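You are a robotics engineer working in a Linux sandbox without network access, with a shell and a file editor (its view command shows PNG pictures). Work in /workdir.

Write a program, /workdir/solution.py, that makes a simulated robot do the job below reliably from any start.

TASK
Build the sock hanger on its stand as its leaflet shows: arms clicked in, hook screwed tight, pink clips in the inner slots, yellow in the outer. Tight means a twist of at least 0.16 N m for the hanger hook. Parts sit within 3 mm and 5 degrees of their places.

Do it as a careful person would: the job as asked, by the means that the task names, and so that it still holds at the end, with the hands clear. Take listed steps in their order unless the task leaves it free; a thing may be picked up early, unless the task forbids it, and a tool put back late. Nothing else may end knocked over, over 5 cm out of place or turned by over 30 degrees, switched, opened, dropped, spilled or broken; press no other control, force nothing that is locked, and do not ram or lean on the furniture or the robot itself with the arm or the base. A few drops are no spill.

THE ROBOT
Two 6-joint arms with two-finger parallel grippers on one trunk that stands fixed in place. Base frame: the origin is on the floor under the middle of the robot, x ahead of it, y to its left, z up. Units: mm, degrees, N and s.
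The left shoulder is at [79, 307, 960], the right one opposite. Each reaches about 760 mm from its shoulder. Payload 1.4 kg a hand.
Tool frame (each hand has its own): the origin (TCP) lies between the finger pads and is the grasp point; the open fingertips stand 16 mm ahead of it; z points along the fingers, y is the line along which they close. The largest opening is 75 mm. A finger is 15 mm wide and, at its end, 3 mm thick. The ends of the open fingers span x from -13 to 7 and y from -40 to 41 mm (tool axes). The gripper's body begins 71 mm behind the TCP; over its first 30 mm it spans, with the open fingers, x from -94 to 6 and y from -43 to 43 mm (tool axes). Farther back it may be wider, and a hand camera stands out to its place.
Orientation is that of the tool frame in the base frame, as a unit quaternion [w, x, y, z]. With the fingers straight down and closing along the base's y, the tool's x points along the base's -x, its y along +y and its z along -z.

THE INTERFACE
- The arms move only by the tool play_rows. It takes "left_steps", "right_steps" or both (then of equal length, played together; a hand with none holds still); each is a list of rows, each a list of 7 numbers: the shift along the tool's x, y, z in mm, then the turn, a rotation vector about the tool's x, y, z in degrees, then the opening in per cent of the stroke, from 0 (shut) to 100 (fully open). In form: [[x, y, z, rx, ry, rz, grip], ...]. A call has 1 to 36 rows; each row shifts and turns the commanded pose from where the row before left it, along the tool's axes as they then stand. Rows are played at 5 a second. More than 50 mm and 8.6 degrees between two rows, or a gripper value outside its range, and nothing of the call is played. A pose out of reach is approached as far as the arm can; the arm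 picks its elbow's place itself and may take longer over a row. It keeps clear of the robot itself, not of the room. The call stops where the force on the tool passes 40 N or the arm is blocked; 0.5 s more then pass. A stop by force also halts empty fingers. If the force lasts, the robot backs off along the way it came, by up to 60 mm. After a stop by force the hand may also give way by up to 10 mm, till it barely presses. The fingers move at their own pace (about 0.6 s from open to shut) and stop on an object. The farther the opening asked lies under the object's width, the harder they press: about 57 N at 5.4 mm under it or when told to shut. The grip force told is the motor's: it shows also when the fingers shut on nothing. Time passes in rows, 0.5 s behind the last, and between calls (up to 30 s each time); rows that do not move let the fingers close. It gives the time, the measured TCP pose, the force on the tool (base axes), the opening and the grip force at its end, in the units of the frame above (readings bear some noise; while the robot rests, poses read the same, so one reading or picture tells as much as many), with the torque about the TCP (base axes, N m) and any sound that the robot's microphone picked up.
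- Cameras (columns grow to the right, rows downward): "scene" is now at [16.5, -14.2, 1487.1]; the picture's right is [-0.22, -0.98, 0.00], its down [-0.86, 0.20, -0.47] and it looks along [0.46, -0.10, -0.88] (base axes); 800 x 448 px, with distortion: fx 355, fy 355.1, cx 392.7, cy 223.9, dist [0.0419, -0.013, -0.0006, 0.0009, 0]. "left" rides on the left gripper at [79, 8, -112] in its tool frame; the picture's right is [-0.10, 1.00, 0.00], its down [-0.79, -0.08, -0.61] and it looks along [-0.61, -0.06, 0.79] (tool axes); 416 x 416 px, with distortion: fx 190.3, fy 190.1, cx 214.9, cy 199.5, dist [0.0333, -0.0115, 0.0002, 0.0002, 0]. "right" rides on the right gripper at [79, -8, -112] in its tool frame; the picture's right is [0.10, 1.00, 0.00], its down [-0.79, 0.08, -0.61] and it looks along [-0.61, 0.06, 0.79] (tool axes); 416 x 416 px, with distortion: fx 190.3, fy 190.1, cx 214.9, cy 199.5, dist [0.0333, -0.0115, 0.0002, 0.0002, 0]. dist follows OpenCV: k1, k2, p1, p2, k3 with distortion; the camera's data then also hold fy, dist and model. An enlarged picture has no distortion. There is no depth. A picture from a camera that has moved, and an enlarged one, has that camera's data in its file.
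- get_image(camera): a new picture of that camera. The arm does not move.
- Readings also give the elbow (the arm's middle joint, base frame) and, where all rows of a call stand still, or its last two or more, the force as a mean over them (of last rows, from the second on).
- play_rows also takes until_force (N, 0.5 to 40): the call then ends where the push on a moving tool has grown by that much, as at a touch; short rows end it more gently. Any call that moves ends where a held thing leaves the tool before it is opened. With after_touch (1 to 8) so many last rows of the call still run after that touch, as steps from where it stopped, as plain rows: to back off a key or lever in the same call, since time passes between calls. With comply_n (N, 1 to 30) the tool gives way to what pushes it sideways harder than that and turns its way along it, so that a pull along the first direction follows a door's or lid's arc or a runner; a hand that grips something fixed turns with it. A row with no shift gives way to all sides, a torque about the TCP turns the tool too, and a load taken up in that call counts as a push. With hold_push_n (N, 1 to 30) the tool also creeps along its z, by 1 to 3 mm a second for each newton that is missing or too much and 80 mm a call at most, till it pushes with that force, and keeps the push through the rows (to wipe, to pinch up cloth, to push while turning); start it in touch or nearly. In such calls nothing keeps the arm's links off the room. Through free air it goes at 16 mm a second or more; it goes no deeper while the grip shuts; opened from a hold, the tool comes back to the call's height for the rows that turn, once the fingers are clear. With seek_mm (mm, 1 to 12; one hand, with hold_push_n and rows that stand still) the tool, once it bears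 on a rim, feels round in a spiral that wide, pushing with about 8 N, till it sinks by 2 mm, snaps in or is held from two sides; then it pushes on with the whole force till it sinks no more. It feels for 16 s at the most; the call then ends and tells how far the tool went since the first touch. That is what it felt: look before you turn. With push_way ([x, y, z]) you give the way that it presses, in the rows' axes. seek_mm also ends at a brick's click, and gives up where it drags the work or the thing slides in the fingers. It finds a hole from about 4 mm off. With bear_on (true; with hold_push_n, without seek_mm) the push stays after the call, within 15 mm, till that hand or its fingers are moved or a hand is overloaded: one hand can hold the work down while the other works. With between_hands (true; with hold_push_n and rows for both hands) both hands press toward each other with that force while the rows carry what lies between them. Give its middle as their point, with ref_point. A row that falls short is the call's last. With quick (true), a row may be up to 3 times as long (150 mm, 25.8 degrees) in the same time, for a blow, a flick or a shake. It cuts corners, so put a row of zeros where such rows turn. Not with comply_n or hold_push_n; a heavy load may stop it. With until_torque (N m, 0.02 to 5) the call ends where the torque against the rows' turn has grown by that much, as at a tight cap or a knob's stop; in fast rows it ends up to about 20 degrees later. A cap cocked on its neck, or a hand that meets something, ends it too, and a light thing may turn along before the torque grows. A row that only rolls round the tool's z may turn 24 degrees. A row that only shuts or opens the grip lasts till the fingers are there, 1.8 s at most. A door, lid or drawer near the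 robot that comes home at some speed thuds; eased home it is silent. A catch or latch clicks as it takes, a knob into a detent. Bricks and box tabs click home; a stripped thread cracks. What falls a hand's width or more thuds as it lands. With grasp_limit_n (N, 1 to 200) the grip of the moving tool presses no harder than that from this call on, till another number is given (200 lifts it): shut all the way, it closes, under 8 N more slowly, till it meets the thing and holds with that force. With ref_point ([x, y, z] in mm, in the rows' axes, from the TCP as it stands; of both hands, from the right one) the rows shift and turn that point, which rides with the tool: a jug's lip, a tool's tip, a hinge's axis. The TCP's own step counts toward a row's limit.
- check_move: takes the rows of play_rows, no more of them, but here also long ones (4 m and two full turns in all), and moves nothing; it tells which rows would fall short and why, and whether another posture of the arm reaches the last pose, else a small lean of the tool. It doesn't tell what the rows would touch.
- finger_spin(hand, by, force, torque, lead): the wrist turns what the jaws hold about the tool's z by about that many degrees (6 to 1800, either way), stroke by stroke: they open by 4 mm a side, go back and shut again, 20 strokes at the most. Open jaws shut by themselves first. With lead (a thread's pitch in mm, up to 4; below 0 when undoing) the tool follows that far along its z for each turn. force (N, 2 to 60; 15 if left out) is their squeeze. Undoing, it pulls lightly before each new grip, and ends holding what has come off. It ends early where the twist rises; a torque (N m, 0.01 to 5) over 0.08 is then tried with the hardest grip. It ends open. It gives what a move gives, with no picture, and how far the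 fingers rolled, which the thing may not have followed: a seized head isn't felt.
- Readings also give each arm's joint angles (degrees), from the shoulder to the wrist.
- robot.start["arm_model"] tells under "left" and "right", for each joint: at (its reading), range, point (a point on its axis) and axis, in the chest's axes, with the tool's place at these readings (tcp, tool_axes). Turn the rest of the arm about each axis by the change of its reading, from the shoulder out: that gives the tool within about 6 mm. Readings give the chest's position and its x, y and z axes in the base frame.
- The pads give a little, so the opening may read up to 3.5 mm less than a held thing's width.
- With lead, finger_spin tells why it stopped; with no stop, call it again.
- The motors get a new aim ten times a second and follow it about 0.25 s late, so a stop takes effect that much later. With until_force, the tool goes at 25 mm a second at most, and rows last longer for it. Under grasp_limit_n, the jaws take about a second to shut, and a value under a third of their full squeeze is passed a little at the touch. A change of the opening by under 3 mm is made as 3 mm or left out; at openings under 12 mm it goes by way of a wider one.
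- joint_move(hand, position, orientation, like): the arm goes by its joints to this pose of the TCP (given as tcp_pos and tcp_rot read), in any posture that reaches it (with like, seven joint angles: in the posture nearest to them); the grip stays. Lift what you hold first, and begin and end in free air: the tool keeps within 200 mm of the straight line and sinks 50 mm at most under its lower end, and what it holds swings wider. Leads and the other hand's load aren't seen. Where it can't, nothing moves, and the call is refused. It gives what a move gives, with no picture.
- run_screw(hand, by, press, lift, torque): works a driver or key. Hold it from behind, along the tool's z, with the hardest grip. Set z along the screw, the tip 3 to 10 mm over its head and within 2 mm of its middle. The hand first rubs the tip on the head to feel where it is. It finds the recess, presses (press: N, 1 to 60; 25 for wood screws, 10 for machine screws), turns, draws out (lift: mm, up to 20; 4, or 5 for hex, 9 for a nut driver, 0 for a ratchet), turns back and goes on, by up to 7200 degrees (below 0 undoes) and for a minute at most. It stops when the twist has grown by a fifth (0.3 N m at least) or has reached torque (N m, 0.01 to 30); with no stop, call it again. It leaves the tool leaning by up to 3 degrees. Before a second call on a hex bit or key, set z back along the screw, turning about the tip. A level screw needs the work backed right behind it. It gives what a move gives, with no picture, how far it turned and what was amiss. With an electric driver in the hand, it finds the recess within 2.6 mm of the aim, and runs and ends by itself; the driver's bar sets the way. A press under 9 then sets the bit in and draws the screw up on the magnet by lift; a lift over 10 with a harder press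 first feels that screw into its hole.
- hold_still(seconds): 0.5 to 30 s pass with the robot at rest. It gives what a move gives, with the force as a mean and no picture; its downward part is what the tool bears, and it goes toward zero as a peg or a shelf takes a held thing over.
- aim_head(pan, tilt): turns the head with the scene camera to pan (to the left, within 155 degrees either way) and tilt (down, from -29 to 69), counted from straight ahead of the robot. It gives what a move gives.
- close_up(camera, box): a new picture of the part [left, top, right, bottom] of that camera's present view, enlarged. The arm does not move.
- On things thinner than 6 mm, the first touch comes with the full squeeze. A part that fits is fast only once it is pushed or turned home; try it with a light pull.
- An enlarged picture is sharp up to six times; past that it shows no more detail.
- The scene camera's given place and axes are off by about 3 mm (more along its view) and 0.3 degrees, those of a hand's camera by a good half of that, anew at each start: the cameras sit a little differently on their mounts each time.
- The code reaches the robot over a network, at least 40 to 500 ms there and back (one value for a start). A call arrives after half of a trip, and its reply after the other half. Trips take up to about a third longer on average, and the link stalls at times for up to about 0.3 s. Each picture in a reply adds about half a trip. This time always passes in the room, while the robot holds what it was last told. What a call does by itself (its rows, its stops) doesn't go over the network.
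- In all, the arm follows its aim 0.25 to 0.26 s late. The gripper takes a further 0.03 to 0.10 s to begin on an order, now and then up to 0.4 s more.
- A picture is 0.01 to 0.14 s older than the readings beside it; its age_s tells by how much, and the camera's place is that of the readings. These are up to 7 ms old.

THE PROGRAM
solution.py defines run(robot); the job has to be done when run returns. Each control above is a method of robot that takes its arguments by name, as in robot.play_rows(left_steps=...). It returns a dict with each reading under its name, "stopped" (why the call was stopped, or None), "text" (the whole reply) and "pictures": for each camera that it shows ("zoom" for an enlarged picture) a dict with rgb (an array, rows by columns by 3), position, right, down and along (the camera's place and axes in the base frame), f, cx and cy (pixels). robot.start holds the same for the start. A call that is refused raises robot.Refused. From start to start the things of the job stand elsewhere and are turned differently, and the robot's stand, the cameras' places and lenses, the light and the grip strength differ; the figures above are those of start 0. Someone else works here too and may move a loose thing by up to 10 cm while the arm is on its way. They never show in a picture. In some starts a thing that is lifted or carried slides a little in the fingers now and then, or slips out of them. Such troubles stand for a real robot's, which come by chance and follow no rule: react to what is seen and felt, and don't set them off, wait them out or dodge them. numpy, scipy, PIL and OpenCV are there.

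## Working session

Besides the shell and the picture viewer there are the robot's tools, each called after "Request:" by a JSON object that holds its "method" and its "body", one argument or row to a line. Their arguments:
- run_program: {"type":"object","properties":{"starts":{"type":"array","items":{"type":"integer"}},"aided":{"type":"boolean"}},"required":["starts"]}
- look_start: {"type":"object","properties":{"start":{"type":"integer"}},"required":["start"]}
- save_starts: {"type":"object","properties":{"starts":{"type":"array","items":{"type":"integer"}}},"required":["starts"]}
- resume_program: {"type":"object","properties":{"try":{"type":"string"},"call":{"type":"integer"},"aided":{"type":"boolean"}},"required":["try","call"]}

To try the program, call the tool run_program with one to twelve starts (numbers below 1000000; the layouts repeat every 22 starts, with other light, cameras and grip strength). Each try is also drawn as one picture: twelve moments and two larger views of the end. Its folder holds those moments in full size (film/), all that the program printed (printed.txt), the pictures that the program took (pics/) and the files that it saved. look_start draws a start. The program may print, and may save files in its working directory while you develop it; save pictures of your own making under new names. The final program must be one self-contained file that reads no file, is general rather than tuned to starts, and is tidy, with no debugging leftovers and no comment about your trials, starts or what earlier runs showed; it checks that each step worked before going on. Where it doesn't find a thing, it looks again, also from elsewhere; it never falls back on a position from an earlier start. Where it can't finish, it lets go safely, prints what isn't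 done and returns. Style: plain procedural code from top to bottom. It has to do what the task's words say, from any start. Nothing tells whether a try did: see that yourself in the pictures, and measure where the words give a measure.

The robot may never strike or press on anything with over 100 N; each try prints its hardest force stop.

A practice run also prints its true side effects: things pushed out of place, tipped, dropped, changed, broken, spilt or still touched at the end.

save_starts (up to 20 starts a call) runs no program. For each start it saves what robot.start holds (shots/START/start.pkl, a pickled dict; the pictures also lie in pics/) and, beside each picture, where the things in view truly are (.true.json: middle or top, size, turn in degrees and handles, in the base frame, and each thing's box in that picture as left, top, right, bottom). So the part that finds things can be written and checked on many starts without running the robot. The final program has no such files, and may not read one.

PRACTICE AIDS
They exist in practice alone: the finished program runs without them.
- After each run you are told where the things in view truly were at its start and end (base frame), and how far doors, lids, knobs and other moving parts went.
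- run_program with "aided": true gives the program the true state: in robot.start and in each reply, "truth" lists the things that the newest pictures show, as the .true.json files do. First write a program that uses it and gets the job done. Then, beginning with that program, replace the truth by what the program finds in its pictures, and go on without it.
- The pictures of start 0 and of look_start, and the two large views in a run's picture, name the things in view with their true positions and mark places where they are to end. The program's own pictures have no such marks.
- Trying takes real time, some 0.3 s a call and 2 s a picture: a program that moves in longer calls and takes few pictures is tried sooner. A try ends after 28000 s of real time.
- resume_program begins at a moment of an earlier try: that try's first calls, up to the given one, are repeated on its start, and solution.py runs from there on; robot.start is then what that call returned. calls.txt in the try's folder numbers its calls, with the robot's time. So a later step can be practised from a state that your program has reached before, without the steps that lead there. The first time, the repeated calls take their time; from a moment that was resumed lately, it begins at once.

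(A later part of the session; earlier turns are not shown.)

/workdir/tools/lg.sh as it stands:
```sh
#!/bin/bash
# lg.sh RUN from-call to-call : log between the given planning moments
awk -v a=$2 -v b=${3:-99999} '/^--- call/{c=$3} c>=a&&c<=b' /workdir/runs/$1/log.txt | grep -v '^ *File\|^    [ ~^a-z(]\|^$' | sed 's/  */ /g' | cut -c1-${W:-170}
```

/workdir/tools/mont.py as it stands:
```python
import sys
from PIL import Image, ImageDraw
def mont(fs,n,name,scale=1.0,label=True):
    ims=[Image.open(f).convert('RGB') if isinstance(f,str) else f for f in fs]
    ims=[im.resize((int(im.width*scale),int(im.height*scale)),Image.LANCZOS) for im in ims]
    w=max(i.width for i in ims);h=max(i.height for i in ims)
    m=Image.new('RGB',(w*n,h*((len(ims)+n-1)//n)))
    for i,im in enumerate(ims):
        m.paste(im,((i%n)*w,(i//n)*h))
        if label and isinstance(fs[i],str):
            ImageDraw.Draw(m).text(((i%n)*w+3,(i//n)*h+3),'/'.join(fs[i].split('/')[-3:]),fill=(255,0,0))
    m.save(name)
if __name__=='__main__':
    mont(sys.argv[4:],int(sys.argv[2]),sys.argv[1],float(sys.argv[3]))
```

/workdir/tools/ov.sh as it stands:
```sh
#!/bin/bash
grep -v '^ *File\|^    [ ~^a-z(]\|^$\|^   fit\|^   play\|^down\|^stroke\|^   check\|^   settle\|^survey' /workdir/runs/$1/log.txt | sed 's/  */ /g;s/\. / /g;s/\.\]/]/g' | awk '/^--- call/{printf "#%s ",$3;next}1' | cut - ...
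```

```bash
cd /workdir; ls runs/033_start1 | head -20; tools/ov.sh 033_start1; echo ======; tools/ov.sh 033_start4 | head -40
```

```text
at0050.pkl
at0069.pkl
at0107.pkl
at0141.pkl
at0171.pkl
at0204.pkl
at0227.pkl
at0264.pkl
at0287.pkl
at0319.pkl
at0340.pkl
at0361.pkl
at0600.pkl
at0636.pkl
at0672.pkl
at0709.pkl
at0742.pkl
at0780.pkl
at0789.pkl
at0798.pkl
block 2.5 [0 0 0]
#50 54.9 arm table [266 129 738] right -> table None via 20 31 [3.3, 6.6, 7.0, 0.1, 0.2, 3.2]
#69 90.2 arm table [468 6 733] left -> pocket ('arm', 2) -45 25 [3.3, 6.3, 0.0, 0.0, 0.2, 3.2]
#107 140.9 arm table [331 200 737] left -> pocket ('arm', 4) 4.8999999999999995 -105 26 [3.3, 6.3]
#141 182.2 arm table [429 306 737] left -> pocket ('arm', 0) 2.0999999999999996 15 25 [3.3]
#171 218.3 arm table [364 235 737] left -> pocket ('arm', 1) 4.8999999999999995 76 21 [11.6, 7.4, 4.0]
#204 260.2 arm table [396 270 737] left -> table None via -80 24 [8.1, 4.0]
#227 290.6 arm table [305 312 732] right -> pocket ('arm', 3) 15 40 [1.1, 3.2]
#264 342.4 arm table [164 256 733] left -> table None via 60 36 [14.4]
#287 373.0 arm table [279 194 733] left -> pocket ('arm', 5) -43 30 [4.0]
#319 412.0 hook table [318 413 740] left -> table None via -253 31 [17.8]
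#340 447.9 hook table [544 290 742] left -> table None via 60 50 [9.8]
#361 484.8 hook table [303 302 719] left -> stud ('hook', 0) 7 25 [0.0]
screwing left 40 -95 50
#600 837.1 pink hole [588 -49 799] right -> slot ('pink', 4) via 2 35 [12.0, 0.0, 0.0, 0.0, 0.0, 0.2]
seat [-0.43 0.29 0.99 -1.79 -0.02 -0.69] -0.11377546407916785 0.84 -0.6635347694630189
#636 883.7 pink slot [527 26 818] left -> slot ('pink', 0) -66 55 [4.5, 0.0, 0.0, 0.0, 0.0, 0.2]
seat [-0.13 0.42 0.2 -2.32 -0.46 -1.08] 0.4131240443455421 0.81 -4.454299593844104
#672 930.9 pink hole [503 -72 799] right -> slot ('pink', 5) 41 40 [0.0, 0.0, 0.0, 0.0, 0.2]
seat [-0.6 1.27 0.25 -2 0.13 -2.34] -1.2761714767945205 0.76 -0.16970708398328016
#709 975.7 pink hole [418 -95 799] left -> slot ('pink', 1) -45 35 [0.0, 0.0, 0.0, 0.0]
seat [ 0.38 -0.01 0.25 -3.72 1.97 0.22] -0.013021918538004948 0.8 -2.241221478041599
#742 1019.9 pink hole [ 472 -126 799] left -> slot ('pink', 2) -47 40 [0.5, 0.2, 0.0]
SETBACK the hand's camera does not make out an arm's slot
block 2.7 [0 0 0]
#780 SETBACK no way was found to bring a arm to its place
block 2.6 [0 0 0]
#789 SETBACK no way was found to bring a arm to its place
block 2.6 [0 0 0]
#798 SETBACK no way was found to bring a arm to its place
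block 2.6 [0 0 0]
#807 SETBACK no way was found to bring a arm to its place
block 2.7 [0 0 0]
#816 SETBACK no way was found to bring a arm to its place
block 2.7 [0 0 0]
#825 SETBACK no way was found to bring a arm to its place
LEFT ['1 arm part(s) not in place', '3 pink part(s) not in place', '6 yellow part(s) not in place']
======
block 5.8 [0 0 0]
#50 72.2 arm table [329 347 738] left -> pocket ('arm', 0) 2.0999999999999996 -150 10 [5.9, 0.0, 0.0, 0.1, 1.0, 4.5]
#105 168.8 arm table [376 337 738] right -> pocket ('arm', 4) 2.0999999999999996 -269 50 [0.0, 4.7]
#139 234.2 arm table [565 297 738] left -> pocket ('arm', 2) -29 25 [0.0]
#170 290.5 arm table [518 307 738] left -> pocket ('arm', 5) -28 30 [1.0, 1.3, 5.5]
#205 349.6 arm table [470 317 738] left -> pocket ('arm', 3) 32 45 [1.0, 1.4]
#242 407.7 arm table [423 327 738] left -> pocket ('arm', 1) -88 25 [1.0]
#279 468.4 hook table [615 215 741] left -> table None via -91 20 [22.4]
#302 512.8 hook table [277 70 741] right -> table None via 90 55 [11.3]
#324 560.3 hook table [302 -76 719] left -> stud ('hook', 0) -28 35 [0.0]
screwing right 30 -45 110
SETBACK the hand met something at the hook
block 5.8 [0 0 0]
screwing right 30 -45 110
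SETBACK the hand met something at the hook
block 5.8 [0 0 0]
screwing right 30 -45 110
SETBACK the hand met something at the hook
block 5.8 [0 0 0]
screwing right 30 -45 110
SETBACK the hand met something at the hook
block 5.8 [0 0 0]
screwing right 30 -45 110
SETBACK the hand met something at the hook
block 5.8 [0 0 0]
screwing right 30 -45 110
SETBACK the hand met something at the hook
LEFT ['6 pink part(s) not in place', '6 yellow part(s) not in place', 'hook not tight']
```

```bash
cd /workdir; W=240 tools/lg.sh 033_start1 709 781; echo =====; W=260 tools/lg.sh 033_start4 324 | head -40
```

```text
--- call 709 real 808
975.7 pink hole [418. -95. 799.] left -> slot ('pink', 1) -45 35 [0.0, 0.0, 0.0, 0.0]
 fit 201 find l 0.84 312 [-1.02 1.05 1.81 -0.27 0.66 -0.01]
 fit 202 find l 0.8 308 [ 0.31 -0.8 -0.19 0.2 -0.05 -0.02]
 fit 203 in_hand l 0.88 346 [ 0.35 -0.08 0.78 -1.09 0.16 -0.06]
 fit 204 in_hand l 0.54 346 [-0.21 -0.16 0.07 0.15 0.3 -0.01]
 fit 205 in_hand l 0.52 346 [-0.11 -0.1 -0.02 0.09 0.35 -0. ]
 fit 206 see_slot l 0.82 404 [ 0.41 -0.43 -0.12 -0.96 0.1 -0.5 ]
 fit 207 in_hand l 0.63 347 [ 0.06 0.06 -0. 0.1 0.08 -0.01]
 fit 208 see_slot l 0.77 407 [ 0.42 -0.4 1.28 -1.11 0.26 -0.05]
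 fit 209 see_slot l 0.84 360 [ 0.01 -1.32 0.44 -1.9 0.8 -0.87]
 fit 210 into_slot l 0.8 332 [ 0.38 -0.01 0.25 -3.72 1.97 0.22]
seat [ 0.38 -0.01 0.25 -3.72 1.97 0.22] -0.013021918538004948 0.8 -2.241221478041599
--- call 742 real 838
1019.9 pink hole [ 472. -126. 799.] left -> slot ('pink', 2) -47 40 [0.5, 0.2, 0.0]
 fit 211 find l 0.88 122 [-0.78 0.48 0.97 0.05 0.34 0.01]
 fit 212 find l 0.87 110 [-0.3 -0.3 0.46 -0.14 0.04 -0. ]
 settle 3 [-1.41 1.13 -0.98 -0.04 -0.01 -0.04] 32
 fit 213 in_hand l 0.58 260 [ 1.66 -0.33 2.27 -0.5 -14.14 -0.07]
 fit 214 in_hand l 0.41 257 [-0.27 -0.01 0.82 0.22 0.44 0.01]
 fit 215 in_hand l 0.86 259 [-2.68 0.07 1.19 -0.1 13.82 0.18]
 fit 216 see_slot l 0.13 370 [ 1.82 -2.56 -2.63 -0.02 0.05 -0.15]
 fit 217 see_slot l 0.22 279 [-3.66 -0.6 -3.37 0.13 0.7 -5.97]
SETBACK the hand's camera does not make out an arm's slot
 check ('arm', 2) 0.08 460 [-0.7 3.99 -2.22 -0.14 -0.01 0.26]
 check ('arm', 4) 0.93 467 [-0.85 0.14 -0.02 0.52 0.67 0.29]
 check ('arm', 0) 0.94 245 [ 0.08 0.58 0.1 0.18 -0. 0.5 ]
 check ('arm', 1) 0.88 441 [ 0.34 -0.05 -0.04 -0.45 -0.14 -0.04]
 check ('arm', 3) 0.99 339 [-0.29 -0.27 0.14 -0.06 0.15 -0.15]
 check ('arm', 5) 0.83 465 [-0.18 0.5 0.05 0.31 0. -0.1 ]
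 check ('hook', 0) 0.78 336 [ -0.32 -0.28 0.09 -0.88 0.69 179.93]
 check ('pink', 0) 0.83 90 [-1.06 -0.93 0.8 0.07 -0. -0.24]
 check ('pink', 5) 0.84 282 [-0.31 1.04 0.34 -0.55 0.47 -2.69]
 check ('pink', 1) 0.89 298 [-0.89 -0.26 0.25 -0.46 -0.38 0.27]
survey [('arm', [495.0, 144.0, 729.0], 90), ('pink', [236.0, 269.0, 727.0], 94)] 8 built 9 twist -0.9
block 2.7 [0. 0. 0.]
--- call 780 real 876
SETBACK no way was found to bring a arm to its place
 check ('arm', 4) 0.93 467 [-0.85 0.14 -0.02 0.51 0.68 0.3 ]
 check ('arm', 0) 0.94 257 [ 0.06 0.75 0.1 0.22 -0.01 0.43]
 check ('arm', 1) 0.88 441 [ 0.38 -0.06 -0.03 -0.46 -0.12 -0.04]
 check ('arm', 3) 0.99 339 [-0.29 -0.28 0.13 -0.05 0.14 -0.14]
 check ('arm', 5) 0.83 465 [-0.2 0.52 0.06 0.33 -0.01 -0.12]
 check ('hook', 0) 0.79 349 [ 0.33 0.28 0.1 -1.19 0.68 -179.87]
 check ('pink', 0) 0.86 92 [-1.04 -0.91 0.8 -0.04 0.01 -0.32]
 check ('pink', 5) 0.85 283 [-0.32 1.04 0.35 -0.53 0.46 -2.77]
 check ('pink', 1) 0.88 298 [-0.89 -0.26 0.25 -0.47 -0.36 0.24]
survey [('arm', [495.0, 144.0, 730.0], 90), ('pink', [236.0, 269.0, 727.0], 94)] 8 built 9 twist -0.9
block 2.6 [0. 0. 0.]
=====
--- call 324 real 418
560.3 hook table [302. -76. 719.] left -> stud ('hook', 0) -28 35 [0.0]
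 fit 58 find l 0.68 375 [-1.71 1.21 1.43 -1.21 -0.18 1.72]
 fit 59 find l 0.72 371 [ 1.21 1.56 -0.66 1.34 0.84 -1.92]
 fit 60 in_hand l 0.9 255 [ 0.42 -0.34 0.01 -0.34 0.01 1.52]
 fit 61 in_hand l 0.82 256 [-0.25 0.44 -0.22 0.1 -0. -0.45]
 fit 62 see_hub l 0.74 874 [-0.65 -1.04 0.13 -0.03 -0.05 -0.26]
 fit 63 in_hand l 0.8 254 [ 0.06 -0.04 0.04 0.04 -0.04 0.3 ]
 fit 64 see_hub l 0.74 791 [-0.42 -0.86 -0.27 -0.03 -0.12 0.09]
 settle 5 [1.93 0.41 0.81 0.01 0.14 0.19] 53
 play#355 onto_stud 4 l t 614.6 [509.53 -8.5 844.06] F [-8.1 3.7 4.6] op 36.8 
screwing right 30 -45 110
 fit 65 see_hub r 0.7 689 [ 0.32 -0.18 -0.04 0.17 0.43 -3.03]
 fit 66 see_hook r 0.73 371 [ 0.19 0.1 -0.72 -0.02 0.13 -0.89]
 play#368 screw_tight r t 645.2 [519.68 -15.81 844.48] F [-4.5 -1.6 -0.6] op 65.6 ['right hand out of reach, approached as far as the arm can: row 3 (row 3: joint 4 at its end (1 is at the shoulder); short by 2.0 mm and 3.0 degrees)']
SETBACK the hand met something at the hook
 check ('arm', 0) 0.92 422 [ 0.68 -0.08 0.64 -0.38 -0.27 -0.12]
 check ('arm', 4) 0.93 455 [ 0.42 0.42 0.53 0.42 -0.18 0.22]
 check ('arm', 2) 0.94 484 [-0.38 -0.41 0.12 -0.35 0.39 0. ]
 check ('arm', 5) 0.9 449 [ 0.7 0.45 0.61 0.24 0.01 -0.12]
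 check ('arm', 3) 0.93 506 [-0.24 0.53 0.27 0.41 0.51 -0.04]
 check ('arm', 1) 0.99 387 [ 0.66 -0.5 0.64 -0.55 -0.36 0.31]
 check ('hook', 0) 0.88 385 [-0.22 -0.07 0.62 0.39 -1.07 0.23]
survey [] 12 built 7 twist -1.5
block 5.8 [0. 0. 0.]
screwing right 30 -45 110
 fit 67 see_hub r 0.69 692 [ 1.06 -1.44 0.64 0.1 0.07 0.27]
 fit 68 see_hook r 0.74 375 [ 0.16 0.15 -0.17 -0.1 0.1 0.03]
 play#390 screw_tight r t 683.8 [508.97 -19.93 845.05] F [-4.4 -1.8 -1.3] op 65.6 ['right hand out of reach, approached as far as the arm can: row 3 (row 3: joint 4 at its end (1 is at the shoulder); short by 2.0 mm and 3.0 degrees)']
SETBACK the hand met something at the hook
 check ('arm', 0) 0.92 421 [ 0.59 -0.06 0.11 -0.27 -0.34 -0.12]
 check ('arm', 4) 0.93 455 [ 0.5 0.01 0.49 0.51 -0.22 0.23]
 check ('arm', 2) 0.95 486 [-0.17 -0.13 0.06 -0.39 0.48 -0.06]
 check ('arm', 5) 0.9 448 [ 0.49 0.16 0.51 0.27 0.04 -0.06]
 check ('arm', 3) 0.93 507 [-0.01 0.34 0.18 0.31 0.6 0.04]
 check ('arm', 1) 0.98 388 [ 0.68 -0.38 0.22 -0.56 -0.42 0.36]
 check ('hook', 0) 0.86 385 [-0.08 0.11 0.52 0.38 -1.04 0.12]
survey [] 12 built 7 twist -1.6
block 5.8 [0. 0. 0.]
screwing right 30 -45 110
```

```bash
cd /workdir; W=240 tools/lg.sh 033_start1 69 70; ls runs/033_start1 runs/033_start1/film | head -80; cat tools/fits.py
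```

```text
--- call 69 real 85
90.2 arm table [468. 6. 733.] left -> pocket ('arm', 2) -45 25 [3.3, 6.3, 0.0, 0.0, 0.2, 3.2]
 fit 6 find l 0.94 243 [ 0.32 -1.63 -1.15 -1.66 -0.25 0.14]
 fit 7 find l 0.91 237 [ 1.95 1.41 0.53 0.13 -0.24 -0.19]
 fit 8 in_hand l 0.91 189 [-0.61 -0.13 0.26 -2.02 0.05 0.16]
 fit 9 in_hand l 0.89 182 [ 0.07 -0.18 -0.37 0.14 -0.24 0.22]
 fit 10 see_hub l 0.97 365 [ 0.88 0.68 -0.28 -0.07 -0.04 0.26]
 fit 11 in_hand l 0.89 182 [-0.34 0.3 -0.2 1.23 0.03 -0.03]
 fit 12 see_hub l 0.93 357 [-0.11 -0.81 0.57 -0.13 -0.1 -0.32]
down l t 132.2 [525. 122.11 831.65] [ 0.36 -0.02 1.81 0.29 -0.18 -0.07] F [-0.5 -0.7 2.5] op 10.7 
 play#103 into_pocket 10 l t 134.3 [524.83 121.12 828.54] F [ 2.1 -0.2 11.6] op 10.7 
 play#104 into_pocket 26 l t 136.5 [524.05 121.62 824.96] F [-4.1 1.8 25.4] op 10.7 ['heard: snap']
runs/033_start1:
at0050.pkl
at0069.pkl
at0107.pkl
at0141.pkl
at0171.pkl
at0204.pkl
at0227.pkl
at0264.pkl
at0287.pkl
at0319.pkl
at0340.pkl
at0361.pkl
at0600.pkl
at0636.pkl
at0672.pkl
at0709.pkl
at0742.pkl
at0780.pkl
at0789.pkl
at0798.pkl
at0807.pkl
at0816.pkl
at0825.pkl
calls.txt
film
film.png
fit001.jpg
fit002.jpg
fit003.jpg
fit004.jpg
fit005.jpg
fit006.jpg
fit007.jpg
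fit008.jpg
fit009.jpg
fit010.jpg
fit011.jpg
fit012.jpg
fit013.jpg
fit014.jpg
fit015.jpg
fit016.jpg
fit017.jpg
fit018.jpg
fit019.jpg
fit020.jpg
fit021.jpg
fit022.jpg
fit023.jpg
fit024.jpg
fit025.jpg
fit026.jpg
fit027.jpg
fit028.jpg
fit029.jpg
fit030.jpg
fit031.jpg
fit032.jpg
fit033.jpg
fit034.jpg
fit035.jpg
fit036.jpg
fit037.jpg
fit038.jpg
fit039.jpg
fit040.jpg
fit041.jpg
fit042.jpg
fit043.jpg
fit044.jpg
fit045.jpg
fit046.jpg
fit047.jpg
fit048.jpg
fit049.jpg
fit050.jpg
fit051.jpg
fit052.jpg
fit053.jpg
import sys;sys.path.insert(0,'/workdir/tools')
from mont import mont
from PIL import Image
d=sys.argv[1];ims=[]
for a in sys.argv[2:]:
    r,n=a.split(':') if ':' in a else (d,a)
    ims.append(Image.open(f'/workdir/runs/{r}/fit{int(n):03d}.jpg').resize((480,480)))
mont(ims,min(3,len(ims)),'/tmp/a.png',1)
```

```bash
cd /workdir; W=240 tools/lg.sh 033_start1 100 710 | grep -v '^stroke\|fit .* see_hook\|see_hub l' | cut -c1-200
```

```text
--- call 107 real 124
140.9 arm table [331. 200. 737.] left -> pocket ('arm', 4) 4.8999999999999995 -105 26 [3.3, 6.3]
 fit 13 find l 0.91 351 [-0.02 -0.38 0.51 0.69 0.07 -0.08]
 fit 14 find l 0.92 298 [ 0.16 -0.19 0.61 -0.88 0.64 0.06]
 fit 15 in_hand l 0.96 156 [ 1.63 -0.46 -1.22 0.1 -0.93 0.46]
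 fit 16 in_hand l 0.98 107 [ 0.16 0.16 0.11 0. 0.25 -0.23]
 settle 5 [ 0.94 -1.04 0.42 0.19 0.14 0.05] 19
 fit 18 in_hand l 0.89 102 [ 0.08 -0.01 -0.07 -0.18 -0.02 -0.07]
 settle 5 [ 1.17 -1.45 1.43 0.1 0.03 -0.09] 20
down l t 173.2 [538.9 79.19 833.72] [ 0.25 -0.07 2.79 0.06 0.33 0.19] F [-0.4 0.5 5. ] op 10.7 
 play#137 into_pocket 10 l t 175.4 [539.21 77.99 830.46] F [ 4.9 -1.8 10.6] op 10.9 
 play#138 into_pocket 26 l t 177.5 [538.84 78.05 824.72] F [-2.3 4.2 25.9] op 10.9 ['heard: snap']
--- call 141 real 160
182.2 arm table [429. 306. 737.] left -> pocket ('arm', 0) 2.0999999999999996 15 25 [3.3]
 fit 20 find l 0.92 392 [-0.72 0.35 0.96 -0.23 0.31 0.25]
 fit 21 find l 0.88 307 [ 0.45 -0.08 -0.11 -0.2 -0.13 0.02]
 fit 22 in_hand l 0.97 147 [ 0.7 -0.14 0.19 0.11 0.15 -0.27]
 fit 23 in_hand l 0.98 103 [ 0.57 -0.09 -0.37 -0.09 -0.02 0.18]
 fit 25 in_hand l 0.92 104 [ 0.16 0.01 -0.12 0.41 -0.03 0.07]
down l t 209.7 [567.15 105.99 831.03] [ 0.07 0.08 1.39 0.48 -0.2 0.05] F [-7.3 4. 4.5] op 10.7 
 play#167 into_pocket 10 l t 211.9 [568.13 106.5 828.71] F [ 2.4 -1. 10.9] op 10.7 
 play#168 into_pocket 26 l t 214.0 [567.75 107.3 823.76] F [-5. 1.8 26.2] op 10.9 ['heard: snap']
--- call 171 real 192
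218.3 arm table [364. 235. 737.] left -> pocket ('arm', 1) 4.8999999999999995 76 21 [11.6, 7.4, 4.0]
 fit 27 find l 0.93 351 [-0.75 0.22 0.98 -0.29 0.27 0.13]
 fit 28 find l 0.89 293 [ 0.16 0.13 -0.28 0.03 -0.17 0.1 ]
 fit 29 in_hand l 0.97 151 [ 1.41 -0.38 -0.13 0.04 0.05 0.26]
 fit 30 in_hand l 0.89 102 [ 0.21 0.1 0.02 -0.09 0.19 -0.11]
 fit 32 in_hand l 0.82 102 [-0.22 0.07 0.26 0.35 0.1 -0.04]
down l t 250.7 [549.22 121.61 832.09] [-0.82 0.7 2.17 0.17 -0.31 -0.25] F [ 5.7 -3. 6.6] op 10.7 
 play#199 into_pocket 10 l t 252.9 [549.12 121.82 830.93] F [ 4.1 -1.1 13. ] op 10.9 
 play#200 into_pocket 26 l t 255.0 [550.63 123.59 823.62] F [-4.8 0.5 25.9] op 11.1 ['heard: snap']
--- call 204 real 228
260.2 arm table [396. 270. 737.] left -> table None via -80 24 [8.1, 4.0]
 fit 34 find l 0.88 399 [-0.48 0.8 0.02 -0.55 0.32 0.03]
 fit 35 find l 0.85 313 [ 0.04 0.57 0.19 0.15 0.08 -0.02]
 settle 3 [ 1.5 -0.5 0.49 0.17 0.01 -0. ] 47
 fit 36 in_hand l 0.95 146 [ 1.21 -0. -1.8 0.18 -0.56 -0.56]
 play#219 travel l t 282.8 [309.62 292.01 881.57] F [3.1 0.2 0. ] op 10.7 ['heard: pop, thud']
 fit 37 in_hand l 0.52 94 [-0.04 -0.12 1.81 -0.19 -0.96 0.06]
 fit 38 in_hand l 0.99 142 [-0.8 -0.44 6.51 -0.45 15.83 1.06]
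 fit 39 find l 0.92 368 [ 1.09 -2.39 -1.47 0.09 -0.15 -0.14]
--- call 227 real 252
290.6 arm table [305. 312. 732.] right -> pocket ('arm', 3) 15 40 [1.1, 3.2]
 fit 40 find r 0.86 243 [ 0.16 0.52 -0.61 0.45 -0.29 0.03]
 fit 41 find r 0.84 241 [-1.58 -2.43 -0.64 -0.17 0.12 0.22]
 fit 42 in_hand r 0.79 240 [ 0.18 0.01 -0.47 -0.3 -0.12 0.27]
 fit 43 in_hand r 0.7 203 [-0.73 -0.18 -0.19 0.37 0.16 0.02]
 fit 44 see_hub r 0.76 397 [-0.34 1.36 -0.4 0.26 0.01 1.59]
 settle 5 [ 1.37 -0.46 0.52 0.14 0.04 -0.09] 33
 fit 45 in_hand r 0.7 203 [-0.04 -0.04 -0.11 0.13 -0.04 0.02]
 fit 46 see_hub r 0.73 420 [ 0.39 0.08 0.51 0.39 -0.11 0.18]
down r t 333.8 [515.05 88.73 829.9 ] [ 0.84 -0.37 0.6 -0.24 -0.08 -0.07] F [2. 2.6 3. ] op 10.7 
 play#260 into_pocket 10 r t 336.0 [515.57 88. 827.11] F [-1.9 0.2 11.8] op 10.7 
 play#261 into_pocket 26 r t 338.1 [515.22 87.63 822.03] F [-12.4 -7.9 27.2] op 10.7 ['heard: snap']
--- call 264 real 291
342.4 arm table [164. 256. 733.] left -> table None via 60 36 [14.4]
 fit 47 find l 0.96 276 [ 1.78 0.18 -1.61 -0.05 0.12 0.03]
 fit 48 find l 0.93 245 [ 0.47 -0.07 -0.46 1.66 -0.63 0.19]
 fit 49 in_hand l 0.98 48 [-0.94 -0.27 -0.63 -0.17 -0.45 -0.06]
 fit 50 in_hand l 1.0 48 [ 0.02 -0.08 -0.24 -0.07 -0.13 0.1 ]
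 fit 51 find l 0.98 253 [-2.29 2.31 -1.04 0.4 0.04 -0.22]
--- call 287 real 312
373.0 arm table [279. 194. 733.] left -> pocket ('arm', 5) -43 30 [4.0]
 fit 52 find l 0.94 401 [ 0.44 -0.87 0.32 -0.06 0.1 0.26]
 fit 53 find l 0.93 325 [-0.02 0.12 -0.26 -0.02 0.23 -0. ]
 settle 3 [ 0.97 -0. -0.79 0.17 0.06 0.16] 31
 fit 54 in_hand l 0.97 149 [ 0.75 -0.18 -0.55 -0.09 -0.44 -0.16]
 fit 55 in_hand l 0.82 106 [ 0.04 -0.05 -0.12 -0.08 -0.09 0.15]
 settle 5 [ 1.53 -0.4 1.84 -0.23 0.09 -0.01] 31
 fit 57 in_hand l 0.92 108 [-0.68 -0.05 0.36 0.06 0.08 0.07]
down l t 403.5 [564.03 86.49 830.24] [ 0.45 0.1 1. -0.2 -0.33 -0.06] F [ 2.2 -1. 3.4] op 10.7 
 play#315 into_pocket 10 l t 405.6 [563.94 85.79 828.35] F [ 1.8 -0.2 10.5] op 10.7 
 play#316 into_pocket 26 l t 407.8 [562.97 85.01 823.96] F [-5.9 3.9 25.7] op 10.7 ['heard: snap']
--- call 319 real 346
412.0 hook table [318. 413. 740.] left -> table None via -253 31 [17.8]
 fit 59 find l 0.78 353 [-0.4 -0.76 -0.57 0.4 0.17 -2.01]
 fit 60 find l 0.7 351 [-0.24 0.53 0.06 0.18 0.07 -0.45]
 fit 61 in_hand l 0.82 285 [ 0.7 -0.97 0.92 -0.07 -0.25 1.01]
 fit 62 in_hand l 0.71 285 [-0.25 0.14 -0. 0.27 -0.1 -0.5 ]
 fit 63 find l 0.77 353 [ 0.54 -0.58 -1.18 0.3 0.38 -2.52]
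--- call 340 real 377
447.9 hook table [544. 290. 742.] left -> table None via 60 50 [9.8]
 fit 64 find l 0.73 385 [-0.48 1.61 1.7 -1.69 -0.84 2.71]
 fit 65 find l 0.68 380 [ 0.35 -0.02 0.3 0.28 -0.08 0.22]
 fit 66 in_hand l 0.77 338 [-0.23 -0.6 -0.76 0.15 0.33 0.35]
 fit 67 in_hand l 0.67 337 [ 0.07 -0. -0.13 -0.13 -0.1 0.2 ]
 fit 68 find l 0.71 249 [-1.03 -3.36 -0.81 0.12 0.05 0.05]
--- call 361 real 408
484.8 hook table [303. 302. 719.] left -> stud ('hook', 0) 7 25 [0.0]
 fit 69 find l 0.75 377 [ 0.39 -0.28 0.65 -1.03 -1.69 -0.06]
 fit 70 find l 0.74 364 [-0.19 -0.04 -0.43 -0.19 -0.07 0.12]
 settle 3 [ 1.24 -1.27 1.47 -0.17 -0. 0.08] 31
 fit 71 in_hand l 0.87 288 [-0.44 0.49 -1.72 0.64 1.94 0.16]
 fit 72 in_hand l 0.86 290 [-0.3 0.26 -0.22 0.34 0.15 -0.13]
 fit 74 in_hand l 0.88 289 [-0.06 0.01 -0.03 -0.04 0.06 0.13]
 play#394 onto_stud 4 l t 527.2 [546.32 104.02 846.51] F [-7.6 2.3 6.4] op 36.8 
screwing left 40 -95 50
--- call 600 real 712
837.1 pink hole [588. -49. 799.] right -> slot ('pink', 4) via 2 35 [12.0, 0.0, 0.0, 0.0, 0.0, 0.2]
 fit 174 find r 0.74 183 [ 0.31 -0.13 2.75 -0.73 0.15 -0.01]
 fit 175 find r 0.87 141 [-0.58 -1.85 -0.52 0.2 0.32 0.01]
 fit 176 in_hand r 0.68 294 [ 0.17 1.13 0.74 0.59 -1.12 0.01]
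 fit 177 in_hand r 0.78 294 [ 0.03 -0.02 -0.02 -0.68 0.06 0.01]
 fit 178 see_slot r 0.81 319 [ 0.63 1.28 0.02 0.02 0.32 -0.05]
 settle 5 [ 1.53 -1.07 -0.85 0.24 -0.06 -0.49] 44
 fit 179 in_hand r 0.77 294 [-0. 0.03 -0.02 -0.01 0.06 0.01]
 fit 180 see_slot r 0.8 366 [ 0.35 1.03 0.22 0.25 0.38 -0.68]
 fit 181 see_slot r 0.88 406 [-0.28 1.44 1.29 0.93 0.34 0.81]
 fit 182 into_slot r 0.84 290 [-0.43 0.29 0.99 -1.79 -0.02 -0.69]
seat [-0.43 0.29 0.99 -1.79 -0.02 -0.69] -0.11377546407916785 0.84 -0.6635347694630189
--- call 636 real 742
883.7 pink slot [527. 26. 818.] left -> slot ('pink', 0) -66 55 [4.5, 0.0, 0.0, 0.0, 0.0, 0.2]
 fit 183 find l 0.82 312 [-2.06 -0.77 1.37 -0.55 -0.07 -0.06]
 fit 184 find l 0.68 271 [-0.08 0.68 -0.86 -0.05 0.07 -0.07]
 fit 185 in_hand l 0.88 290 [ 0.21 0.56 1.91 -1.56 -0.57 0.02]
 fit 186 in_hand l 0.64 289 [0.13 0.03 0.03 0.34 0.24 0. ]
 fit 187 see_slot l 0.88 252 [ 0.1 -1.85 0.17 0.64 0.02 -2.03]
 fit 188 in_hand l 0.67 289 [ 0.01 -0.18 0.02 -0. 0.05 -0.01]
 fit 189 see_slot l 0.88 256 [ 1.03 -0.45 1.4 0.66 -0.03 0.22]
 fit 190 see_slot l 0.89 331 [ 1.12 -2.7 1.04 0.03 -0.17 0.99]
 fit 191 into_slot l 0.81 289 [-0.13 0.42 0.2 -2.32 -0.46 -1.08]
seat [-0.13 0.42 0.2 -2.32 -0.46 -1.08] 0.4131240443455421 0.81 -4.454299593844104
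--- call 672 real 776
930.9 pink hole [503. -72. 799.] right -> slot ('pink', 5) 41 40 [0.0, 0.0, 0.0, 0.0, 0.2]
 fit 192 find r 0.8 167 [ 0.64 0.07 2.78 0.19 0.21 -0. ]
 fit 193 find r 0.81 140 [-1.27 -1.07 -0.42 0.1 0.18 0. ]
 settle 3 [-3.68 1.08 -0.31 -0.22 -0.28 -0.09] 68
 fit 194 in_hand r 0.73 297 [ 0.06 1.61 1.92 0.4 -0.23 0.04]
 fit 195 in_hand r 0.75 299 [ 0.02 -0.24 -0.01 -0.85 0.02 0.01]
 fit 196 see_slot r 0.82 368 [ 1.63 1.65 -0.08 -0.12 0.09 -0.06]
 fit 197 in_hand r 0.78 299 [-0. 0.05 -0.02 -0.06 0. -0. ]
 fit 198 see_slot r 0.81 376 [ 0.54 0.93 0.29 -0.02 0.14 -0.67]
 settle 5 [-1.49 -0.53 -1.78 0.15 0.03 0.11] 30
 fit 199 see_slot r 0.79 405 [-1.69 2.49 0.6 -0.01 -0.17 2.24]
 fit 200 into_slot r 0.76 303 [-0.6 1.27 0.25 -2. 0.13 -2.34]
seat [-0.6 1.27 0.25 -2. 0.13 -2.34] -1.2761714767945205 0.76 -0.16970708398328016
--- call 709 real 808
975.7 pink hole [418. -95. 799.] left -> slot ('pink', 1) -45 35 [0.0, 0.0, 0.0, 0.0]
 fit 201 find l 0.84 312 [-1.02 1.05 1.81 -0.27 0.66 -0.01]
 fit 202 find l 0.8 308 [ 0.31 -0.8 -0.19 0.2 -0.05 -0.02]
 fit 203 in_hand l 0.88 346 [ 0.35 -0.08 0.78 -1.09 0.16 -0.06]
 fit 204 in_hand l 0.54 346 [-0.21 -0.16 0.07 0.15 0.3 -0.01]
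 fit 205 in_hand l 0.52 346 [-0.11 -0.1 -0.02 0.09 0.35 -0. ]
 fit 206 see_slot l 0.82 404 [ 0.41 -0.43 -0.12 -0.96 0.1 -0.5 ]
 fit 207 in_hand l 0.63 347 [ 0.06 0.06 -0. 0.1 0.08 -0.01]
 fit 208 see_slot l 0.77 407 [ 0.42 -0.4 1.28 -1.11 0.26 -0.05]
 fit 209 see_slot l 0.84 360 [ 0.01 -1.32 0.44 -1.9 0.8 -0.87]
 fit 210 into_slot l 0.8 332 [ 0.38 -0.01 0.25 -3.72 1.97 0.22]
seat [ 0.38 -0.01 0.25 -3.72 1.97 0.22] -0.013021918538004948 0.8 -2.241221478041599
```

```bash
cd /workdir; W=230 tools/lg.sh 033_start2 0 | grep -v 'check' | cut -c1-230 | head -120
```

```text
survey [('arm', [330.0, 50.0, 737.0], 1), ('arm', [371.0, 75.0, 737.0], 1), ('arm', [537.0, 175.0, 736.0], 1), ('arm', [413.0, 100.0, 737.0], 1), ('arm', [454.0, 125.0, 736.0], 1), ('arm', [495.0, 150.0, 737.0], 1), ('hook', [662.
block -1.9 [0. 0. 0.]
survey [('arm', [330.0, 50.0, 737.0], 1), ('arm', [371.0, 75.0, 737.0], 1), ('arm', [537.0, 175.0, 736.0], 1), ('arm', [413.0, 100.0, 737.0], 1), ('arm', [454.0, 125.0, 736.0], 1), ('arm', [495.0, 150.0, 737.0], 1), ('hook', [662.
block 4.4 [ -3.35 0.36 178.62]
--- call 66 real 81
91.7 arm table [330. 50. 737.] left -> table None via -20 19 [11.1, 17.6, 0.2, 0.0, 5.5, 5.5]
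 fit 1 find l 0.9 354 [2.69 1.89 0.25 0.24 0.74 0.39]
 fit 2 find l 0.85 284 [ 0.82 -0.99 -0.47 -0.03 0.01 -0.2 ]
 fit 3 in_hand l 0.85 136 [ 0.57 0.24 -0.47 0.16 -0.18 -0.26]
 fit 4 in_hand l 0.9 103 [ 0.52 0.04 -0.38 -0.08 -0.08 -0.03]
 fit 5 find l 0.9 382 [-0.81 -2.37 -1.23 0.18 -0.25 1.15]
--- call 86 real 103
127.6 arm table [348. -96. 732.] right -> pocket ('arm', 1) 4.8999999999999995 90 45 [4.1, 10.6, 0.2, 0.0, 5.5, 4.4]
 fit 6 find r 0.91 359 [-0.16 1.79 0.21 -0.22 0.17 -0.07]
 fit 7 find r 0.93 340 [-1.73 1.03 -0.02 -0.03 0.03 0.22]
 fit 8 in_hand r 1.0 135 [ 0.55 0.5 -0.87 -0.04 -0.32 0.03]
 fit 9 in_hand r 0.81 135 [ 1.04 0.02 -0.25 -0.21 0.02 -0. ]
 fit 10 see_hub r 0.9 605 [ 0.49 -0.98 0.11 -0.2 -0.05 -0.09]
 fit 11 in_hand r 0.85 134 [ 1.06 0.12 -0.27 0.26 -0.06 -0.02]
 fit 12 see_hub r 0.93 593 [ 1.14 0.13 1.33 -0.25 -0.25 -0.02]
 settle 5 [-1.13 -0.13 0.78 0.03 -0.01 -0.02] 12
down r t 174.4 [601.61 -50.48 837.04] [-1.76 1.48 7.11 1.1 0.39 0.29] F [ 6.7 -1.3 10.1] op 10.6 
 play#116 into_pocket 10 r t 176.7 [601.63 -50.37 835.83] F [ 0.5 -4.2 11.6] op 10.6 
 fit 13 in_hand r 0.92 135 [0.4 0.1 0.36 0.34 0.91 0.03]
 fit 14 see_hub r 0.92 594 [ 1.16 0.26 1.35 -0.33 -0.34 0.11]
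 fit 15 in_hand r 0.91 136 [-0. -0.01 -0.03 0.08 0.03 -0.02]
 fit 16 see_hub r 0.91 593 [ 0.01 -0.84 0.28 -0.26 -0.1 -0.26]
down r t 193.2 [602.02 -51.66 836.63] [-0.9 2.37 7.85 1.39 0.42 0.19] F [ 6.2 -1.9 9.4] op 10.6 
 play#133 into_pocket 10 r t 195.5 [602.14 -51.65 835.32] F [-2.6 -4.1 12.4] op 10.6 
 fit 17 in_hand r 0.9 136 [-0.1 0.03 0.3 0.23 0.56 -0.01]
 fit 18 see_hub r 0.92 592 [ 0.52 -0.43 0.89 -0.23 -0.27 0.09]
 fit 19 in_hand r 0.88 136 [-0.11 0.01 0.05 0.05 -0.01 0. ]
 fit 20 see_hub r 0.94 593 [-0.15 -1.09 -0.08 -0.27 -0.18 -0.03]
down r t 213.6 [602.1 -52. 836.15] [-0.73 2.31 7.92 1.54 0.3 0.42] F [-8.4 -2.9 6.7] op 10.6 
 play#151 into_pocket 10 r t 215.9 [602.24 -51.86 835.43] F [ 2.2 -2.6 11.3] op 10.6 
 fit 21 in_hand r 0.9 132 [-0.04 0.02 0.34 0.04 0.69 -0.01]
 fit 22 see_hub r 0.92 592 [ 0.01 -1.94 1.29 -0.24 -0.24 -0.08]
 fit 23 in_hand r 0.88 131 [-0.35 -0.03 0.09 -0.08 0.02 -0.01]
 fit 24 see_hub r 0.94 593 [-0.32 -2.35 0.56 -0.3 -0.09 0.02]
down r t 233.6 [603.05 -52.92 836.19] [-0.32 2.38 7.58 1.49 -0. 0.31] F [ 4.2 -1.3 8.3] op 10.6 
 play#169 into_pocket 10 r t 235.9 [603.4 -52.5 835.15] F [ 5.2 -1.7 13.1] op 10.6 
 fit 25 in_hand r 0.88 131 [ 0.15 0.05 0.27 0.07 0.62 -0.03]
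 fit 26 see_hub r 0.92 596 [-0.17 -2.35 1.25 -0.34 -0.24 0.02]
 settle 5 [ 1.46 -0.63 0.4 0.25 0.61 -0.21] 18
 fit 27 in_hand r 0.91 133 [-0.34 -0.05 0.11 0.38 0.16 0.01]
 fit 28 see_hub r 0.92 584 [-1.13 -1.14 6.7 0.6 -0.18 -0.05]
down r t 253.9 [601.84 -54.82 837.55] [-0.24 0.16 2.74 0.69 0.03 -0.03] F [ 6. -0.7 4.6] op 10.6 
 play#187 into_pocket 10 r t 256.2 [601.54 -53.25 835.05] F [ 0.2 -2.3 10.6] op 10.6 
 play#188 into_pocket 26 r t 258.8 [603.51 -44.94 829.05] F [ 7.7 -1.9 4.2] op 10.9 stopped in row 8 (right hand): the force on the tool passed its limit at 40 N (the readings are from after the stop); the commanded pose is now th
 play#189 into_pocket 30 r t 261.1 [602.88 -45.32 817.03] F [ -5.5 -16.7 27.9] op 10.9 ['heard: snap']
--- call 194 real 231
268.5 arm table [371. 75. 737.] left -> pocket ('arm', 5) -30 55 [0.0, 5.5]
 fit 29 find l 0.89 350 [ 4.02 0.8 -0.45 -0.72 0.51 -0.03]
 fit 30 find l 0.88 293 [ 0.87 0.22 -0.41 -0.27 -0.13 0.16]
 fit 31 in_hand l 0.93 131 [ 1.38 0.08 0.01 0.82 -0.42 0.12]
 fit 32 in_hand l 0.47 209 [-0.46 -0.23 -2.37 0.05 1.34 1.06]
 fit 33 in_hand l 0.75 161 [-3.82 0.24 1.15 -0.73 3.03 0.76]
 fit 34 see_hub l 0.84 543 [-0.7 -1.36 -0.04 0.04 -0.21 0.52]
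 fit 35 in_hand l 0.59 54 [ 0.86 0.01 3.48 0.47 -0.36 -1.07]
 fit 36 in_hand l 0.68 247 [-0.87 1.48 -2.36 0.08 1.07 -0.01]
 fit 37 see_hub l 0.86 488 [ 0.14 -0.93 0.58 -0.01 -0.18 0.11]
 settle 5 [ 1.27 0.05 -0.2 0.02 0.1 0.05] 30
down l t 313.0 [623.4 -81.32 833.22] [ 1.65 -0.52 4.15 -0.57 -0.82 0.05] F [-6.6 5.1 5.3] op 10.6 
 play#225 into_pocket 10 l t 315.3 [628.01 -84.85 831.3 ] F [-4.2 3.7 10.5] op 10.6 
 play#226 into_pocket 26 l t 317.7 [639.81 -92.26 808.61] F [ 0.2 0.1 10.1] op 10.6 
 play#227 into_pocket 30 l t 320.0 [651.24 -98.1 799.62] F [-3.9 3.3 21.4] op 10.6 
 fit 38 see_hub r 0.83 763 [-0.2 -0.73 -0.38 -0.01 -0.07 -0.88]
 play#245 press_with_fingertips 10 r t 354.4 [623.88 -85.13 817.85] F [-10.5 -4.1 10.3] op 0.0 
 play#246 press_with_fingertips 26 r t 356.7 [624.05 -84.09 813.64] F [-9.7 -8.3 26.6] op 0.0 
 play#247 press_with_fingertips 30 r t 359.1 [623.55 -84.08 810.88] F [-11.5 -9.4 29.2] op 0.0 
 fit 39 see_hub r 0.8 792 [ 0.05 1.7 -0.28 0.04 -0.12 3.27]
 settle 5 [-1.64 -0.46 -0.35 -0.26 -0.31 -0.07] 31
 play#258 press_with_fingertips 10 r t 373.1 [624.36 -81.42 819.86] F [-2.1 -2. 10.5] op 0.0 
 play#259 press_with_fingertips 26 r t 375.4 [624.01 -80.97 815.5 ] F [-14.6 -9.5 26.2] op 0.0 
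 play#260 press_with_fingertips 30 r t 377.8 [623.62 -80.68 812.82] F [-11.3 -10.4 29.3] op 0.0 
SETBACK an arm does not click in
survey [('arm', [623.0, -95.0, 728.0], 179), ('arm', [413.0, 100.0, 737.0], 1), ('arm', [537.0, 175.0, 736.0], 1), ('arm', [454.0, 125.0, 736.0], 1), ('arm', [495.0, 150.0, 737.0], 1), ('hook', [662.0, 98.0, 719.0], 1)] 12 built 1
block 4.4 [0. 0. 0.]
--- call 275 real 327
391.1 arm table [413. 100. 737.] left -> table None via 0 19 [0.0, 11.3]
 fit 40 find l 0.91 340 [2.33 1.99 0.71 0.29 0.32 0.36]
 fit 41 find l 0.85 285 [ 0.99 -1.44 -0.94 -0.33 0.27 -0.19]
 fit 42 in_hand l 0.91 128 [ 1.01 0.35 1.08 -0.16 0. -0.46]
 fit 43 in_hand l 0.87 97 [ 0.41 -0.02 -0.14 0.15 0.05 0.08]
 fit 44 find l 0.9 384 [-0.09 -0.74 -0.84 0.41 -0.1 0.35]
--- call 297 real 349
430.5 arm table [ 345. -101. 732.] right -> pocket ('arm', 5) -26 50 [22.1, 4.3]
 fit 45 find r 0.91 356 [-0.75 1.12 -0.17 -0.37 -0.06 -0.1 ]
 fit 46 find r 0.9 314 [-0. 1.29 -0.39 -0.11 -0.12 0.17]
 fit 47 in_hand r 0.84 129 [1.45 0.55 0.41 0.77 9.09 0.92]
 fit 48 in_hand r 0.85 128 [-1. 0.03 0.13 -0.06 0. -0.07]
 fit 49 see_hub r 0.85 544 [-0.63 -0.08 -0.02 0.05 -0.08 0.31]
 settle 5 [-1.16 -0.87 0.25 0.05 -0.18 0.24] 40
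 fit 50 in_hand r 0.65 193 [ 0.28 2.03 0.01 -0.07 0.01 0.65]
 fit 51 see_hub r 0.92 496 [-0.48 0.08 -0.03 -0.09 -0.07 0.03]
down r t 475.5 [618.32 -79.81 836.36] [ 1.93 -2.26 7.74 -0.81 -1.23 -0.59] F [-3.8 -1. 6.1] op 10.6 
 play#328 into_pocket 10 r t 477.9 [622.12 -78.82 824.29] F [-8.4 -2.7 10.6] op 10.6 
 play#329 into_pocket 26 r t 480.2 [622.78 -81.07 818. ] F [-20.2 1.4 26.5] op 10.6 ['heard: snap']
--- call 334 real 386
487.6 arm table [454. 125. 736.] left -> table None via -160 11 [10.5]
 fit 52 find l 0.98 290 [ 0.31 -0.13 0.19 0.39 0.38 0.2 ]
 fit 53 find l 0.96 254 [ 0.85 -0.21 0.58 -0.04 0.92 0.02]
 settle 3 [ 2.09 -0.76 2.3 0.43 0.23 -0.18] 20
 fit 54 in_hand l 0.97 79 [-1.58 0.76 -0.97 0.89 0.3 -0.89]
 fit 55 in_hand l 0.99 70 [-0.56 0.08 0.29 0.39 -0.27 0.1 ]
 fit 56 find l 0.94 309 [ 0.58 1. -0.88 0.51 0.47 -0.85]
--- call 358 real 406
527.1 arm table [490. -76. 732.] right -> pocket ('arm', 3) 34 30 [0.0]
 fit 57 find r 0.89 245 [-2.17 -0.74 -0.36 0.52 -0.2 0.16]
 fit 58 find r 0.79 234 [ 0.97 -1. 0.32 -0.63 -0.44 0.13]
 fit 59 in_hand r 0.9 201 [-0.88 -0.5 0.13 0.44 0.02 0.4 ]
 fit 60 in_hand r 0.83 187 [-0.03 0.05 -0.47 -0.03 -0.21 -0.19]
 fit 61 see_hub r 0.84 502 [-0.11 0.4 -0.33 -0.06 -0.08 -5.25]
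 fit 62 in_hand r 0.78 187 [-0.18 0. -0.09 0. 0.03 -0.05]
 fit 63 see_hub r 0.86 479 [ 0.08 1.64 0.82 -0.1 -0.22 0.05]
down r t 571.6 [575.65 -84.13 830.62] [ 0.79 -0.03 0.68 -0.12 -0.03 -0.03] F [-1.7 -0.7 1.3] op 10.6 
 play#388 into_pocket 10 r t 573.9 [576.08 -84.52 827.77] F [ 1.8 -0.2 12.3] op 10.6 
 play#389 into_pocket 26 r t 576.2 [575.21 -84.44 823.2 ] F [-8.3 -4. 26. ] op 10.6 ['heard: snap']
--- call 392 real 433
581.0 arm table [537. 175. 736.] left -> table None via 20 14 [16.0, 18.2, 29.1]
```

```bash
cd /workdir; python3 tools/fits.py 033_start2 31 32 33 35 36 37 47 50 12
```

```text
(no output)
```

```bash
cd /workdir; W=230 tools/lg.sh 033_start2 392 | grep -v 'check' | cut -c1-230 | head -70
```

```text
--- call 392 real 433
581.0 arm table [537. 175. 736.] left -> table None via 20 14 [16.0, 18.2, 29.1]
 fit 64 find l 0.93 328 [ 0.88 -0.2 0.86 0.08 0.33 0.39]
 fit 65 find l 0.84 275 [ 1.77 -1.44 -0.56 -0.03 -0.18 -0.24]
 fit 66 in_hand l 0.92 131 [ 1.33 0.03 0.75 -0.13 0.35 0.09]
 fit 67 in_hand l 0.33 94 [ 0.13 -0.09 0.07 -0.52 -0.28 -0.1 ]
 fit 68 in_hand l 0.94 136 [ 1.4 -0.09 6.19 1.16 16.11 -0.28]
 fit 69 find l 0.87 370 [-2. -2.89 -1.46 0.16 -0.15 0.82]
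--- call 412 real 452
617.9 arm table [495. 150. 737.] left -> table None via -160 4 [8.5, 11.3, 16.7]
 fit 70 find l 0.94 307 [1.45 0.08 0.57 0.14 0.5 0.24]
 fit 71 find l 0.91 257 [ 0.79 -0.53 0.16 -0.19 0.45 -0.14]
 fit 72 in_hand l 0.94 108 [ 0.11 0.38 -1.3 0.13 -0.56 -0.45]
 fit 73 in_hand l 0.94 77 [-0.47 -0.19 -0.14 0.12 -0.29 0.34]
 fit 74 find l 0.95 333 [-1.05 -0.18 -0.28 0.56 0.22 -0.05]
--- call 432 real 466
648.4 arm table [431. -54. 733.] right -> pocket ('arm', 4) 3.5 89 45 [8.5, 1.3, 6.7]
 fit 75 find r 0.8 246 [-1.27 -0.94 -0.73 -0.22 -0.21 -0.04]
 fit 76 find r 0.75 237 [-0.08 -2.13 0.1 -0.09 0.14 0.16]
 fit 77 in_hand r 0.82 239 [-0. -0.38 0.56 0.17 0.09 0.21]
 fit 78 in_hand r 0.73 197 [-0.42 -0. -0.02 -0.37 0.1 -0.11]
 fit 79 see_hub r 0.29 285 [ 1.31 2.62 2.8 0.79 -0.41 -5.61]
 fit 80 see_hub r 0.35 311 [ 1.15 2.89 3.13 0.43 -0.1 -8.18]
SETBACK the hand's camera does not make out the hub
SETBACK the hanger is not seen on its stand
SETBACK the hanger is not seen on its stand
SETBACK the hanger is not seen on its stand
SETBACK the hanger is not seen on its stand
SETBACK the hanger is not seen on its stand
LEFT ['3 arm part(s) not in place', '1 hook part(s) not in place', '6 pink part(s) not in place', '6 yellow part(s) not in place', 'hook not tight']
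```

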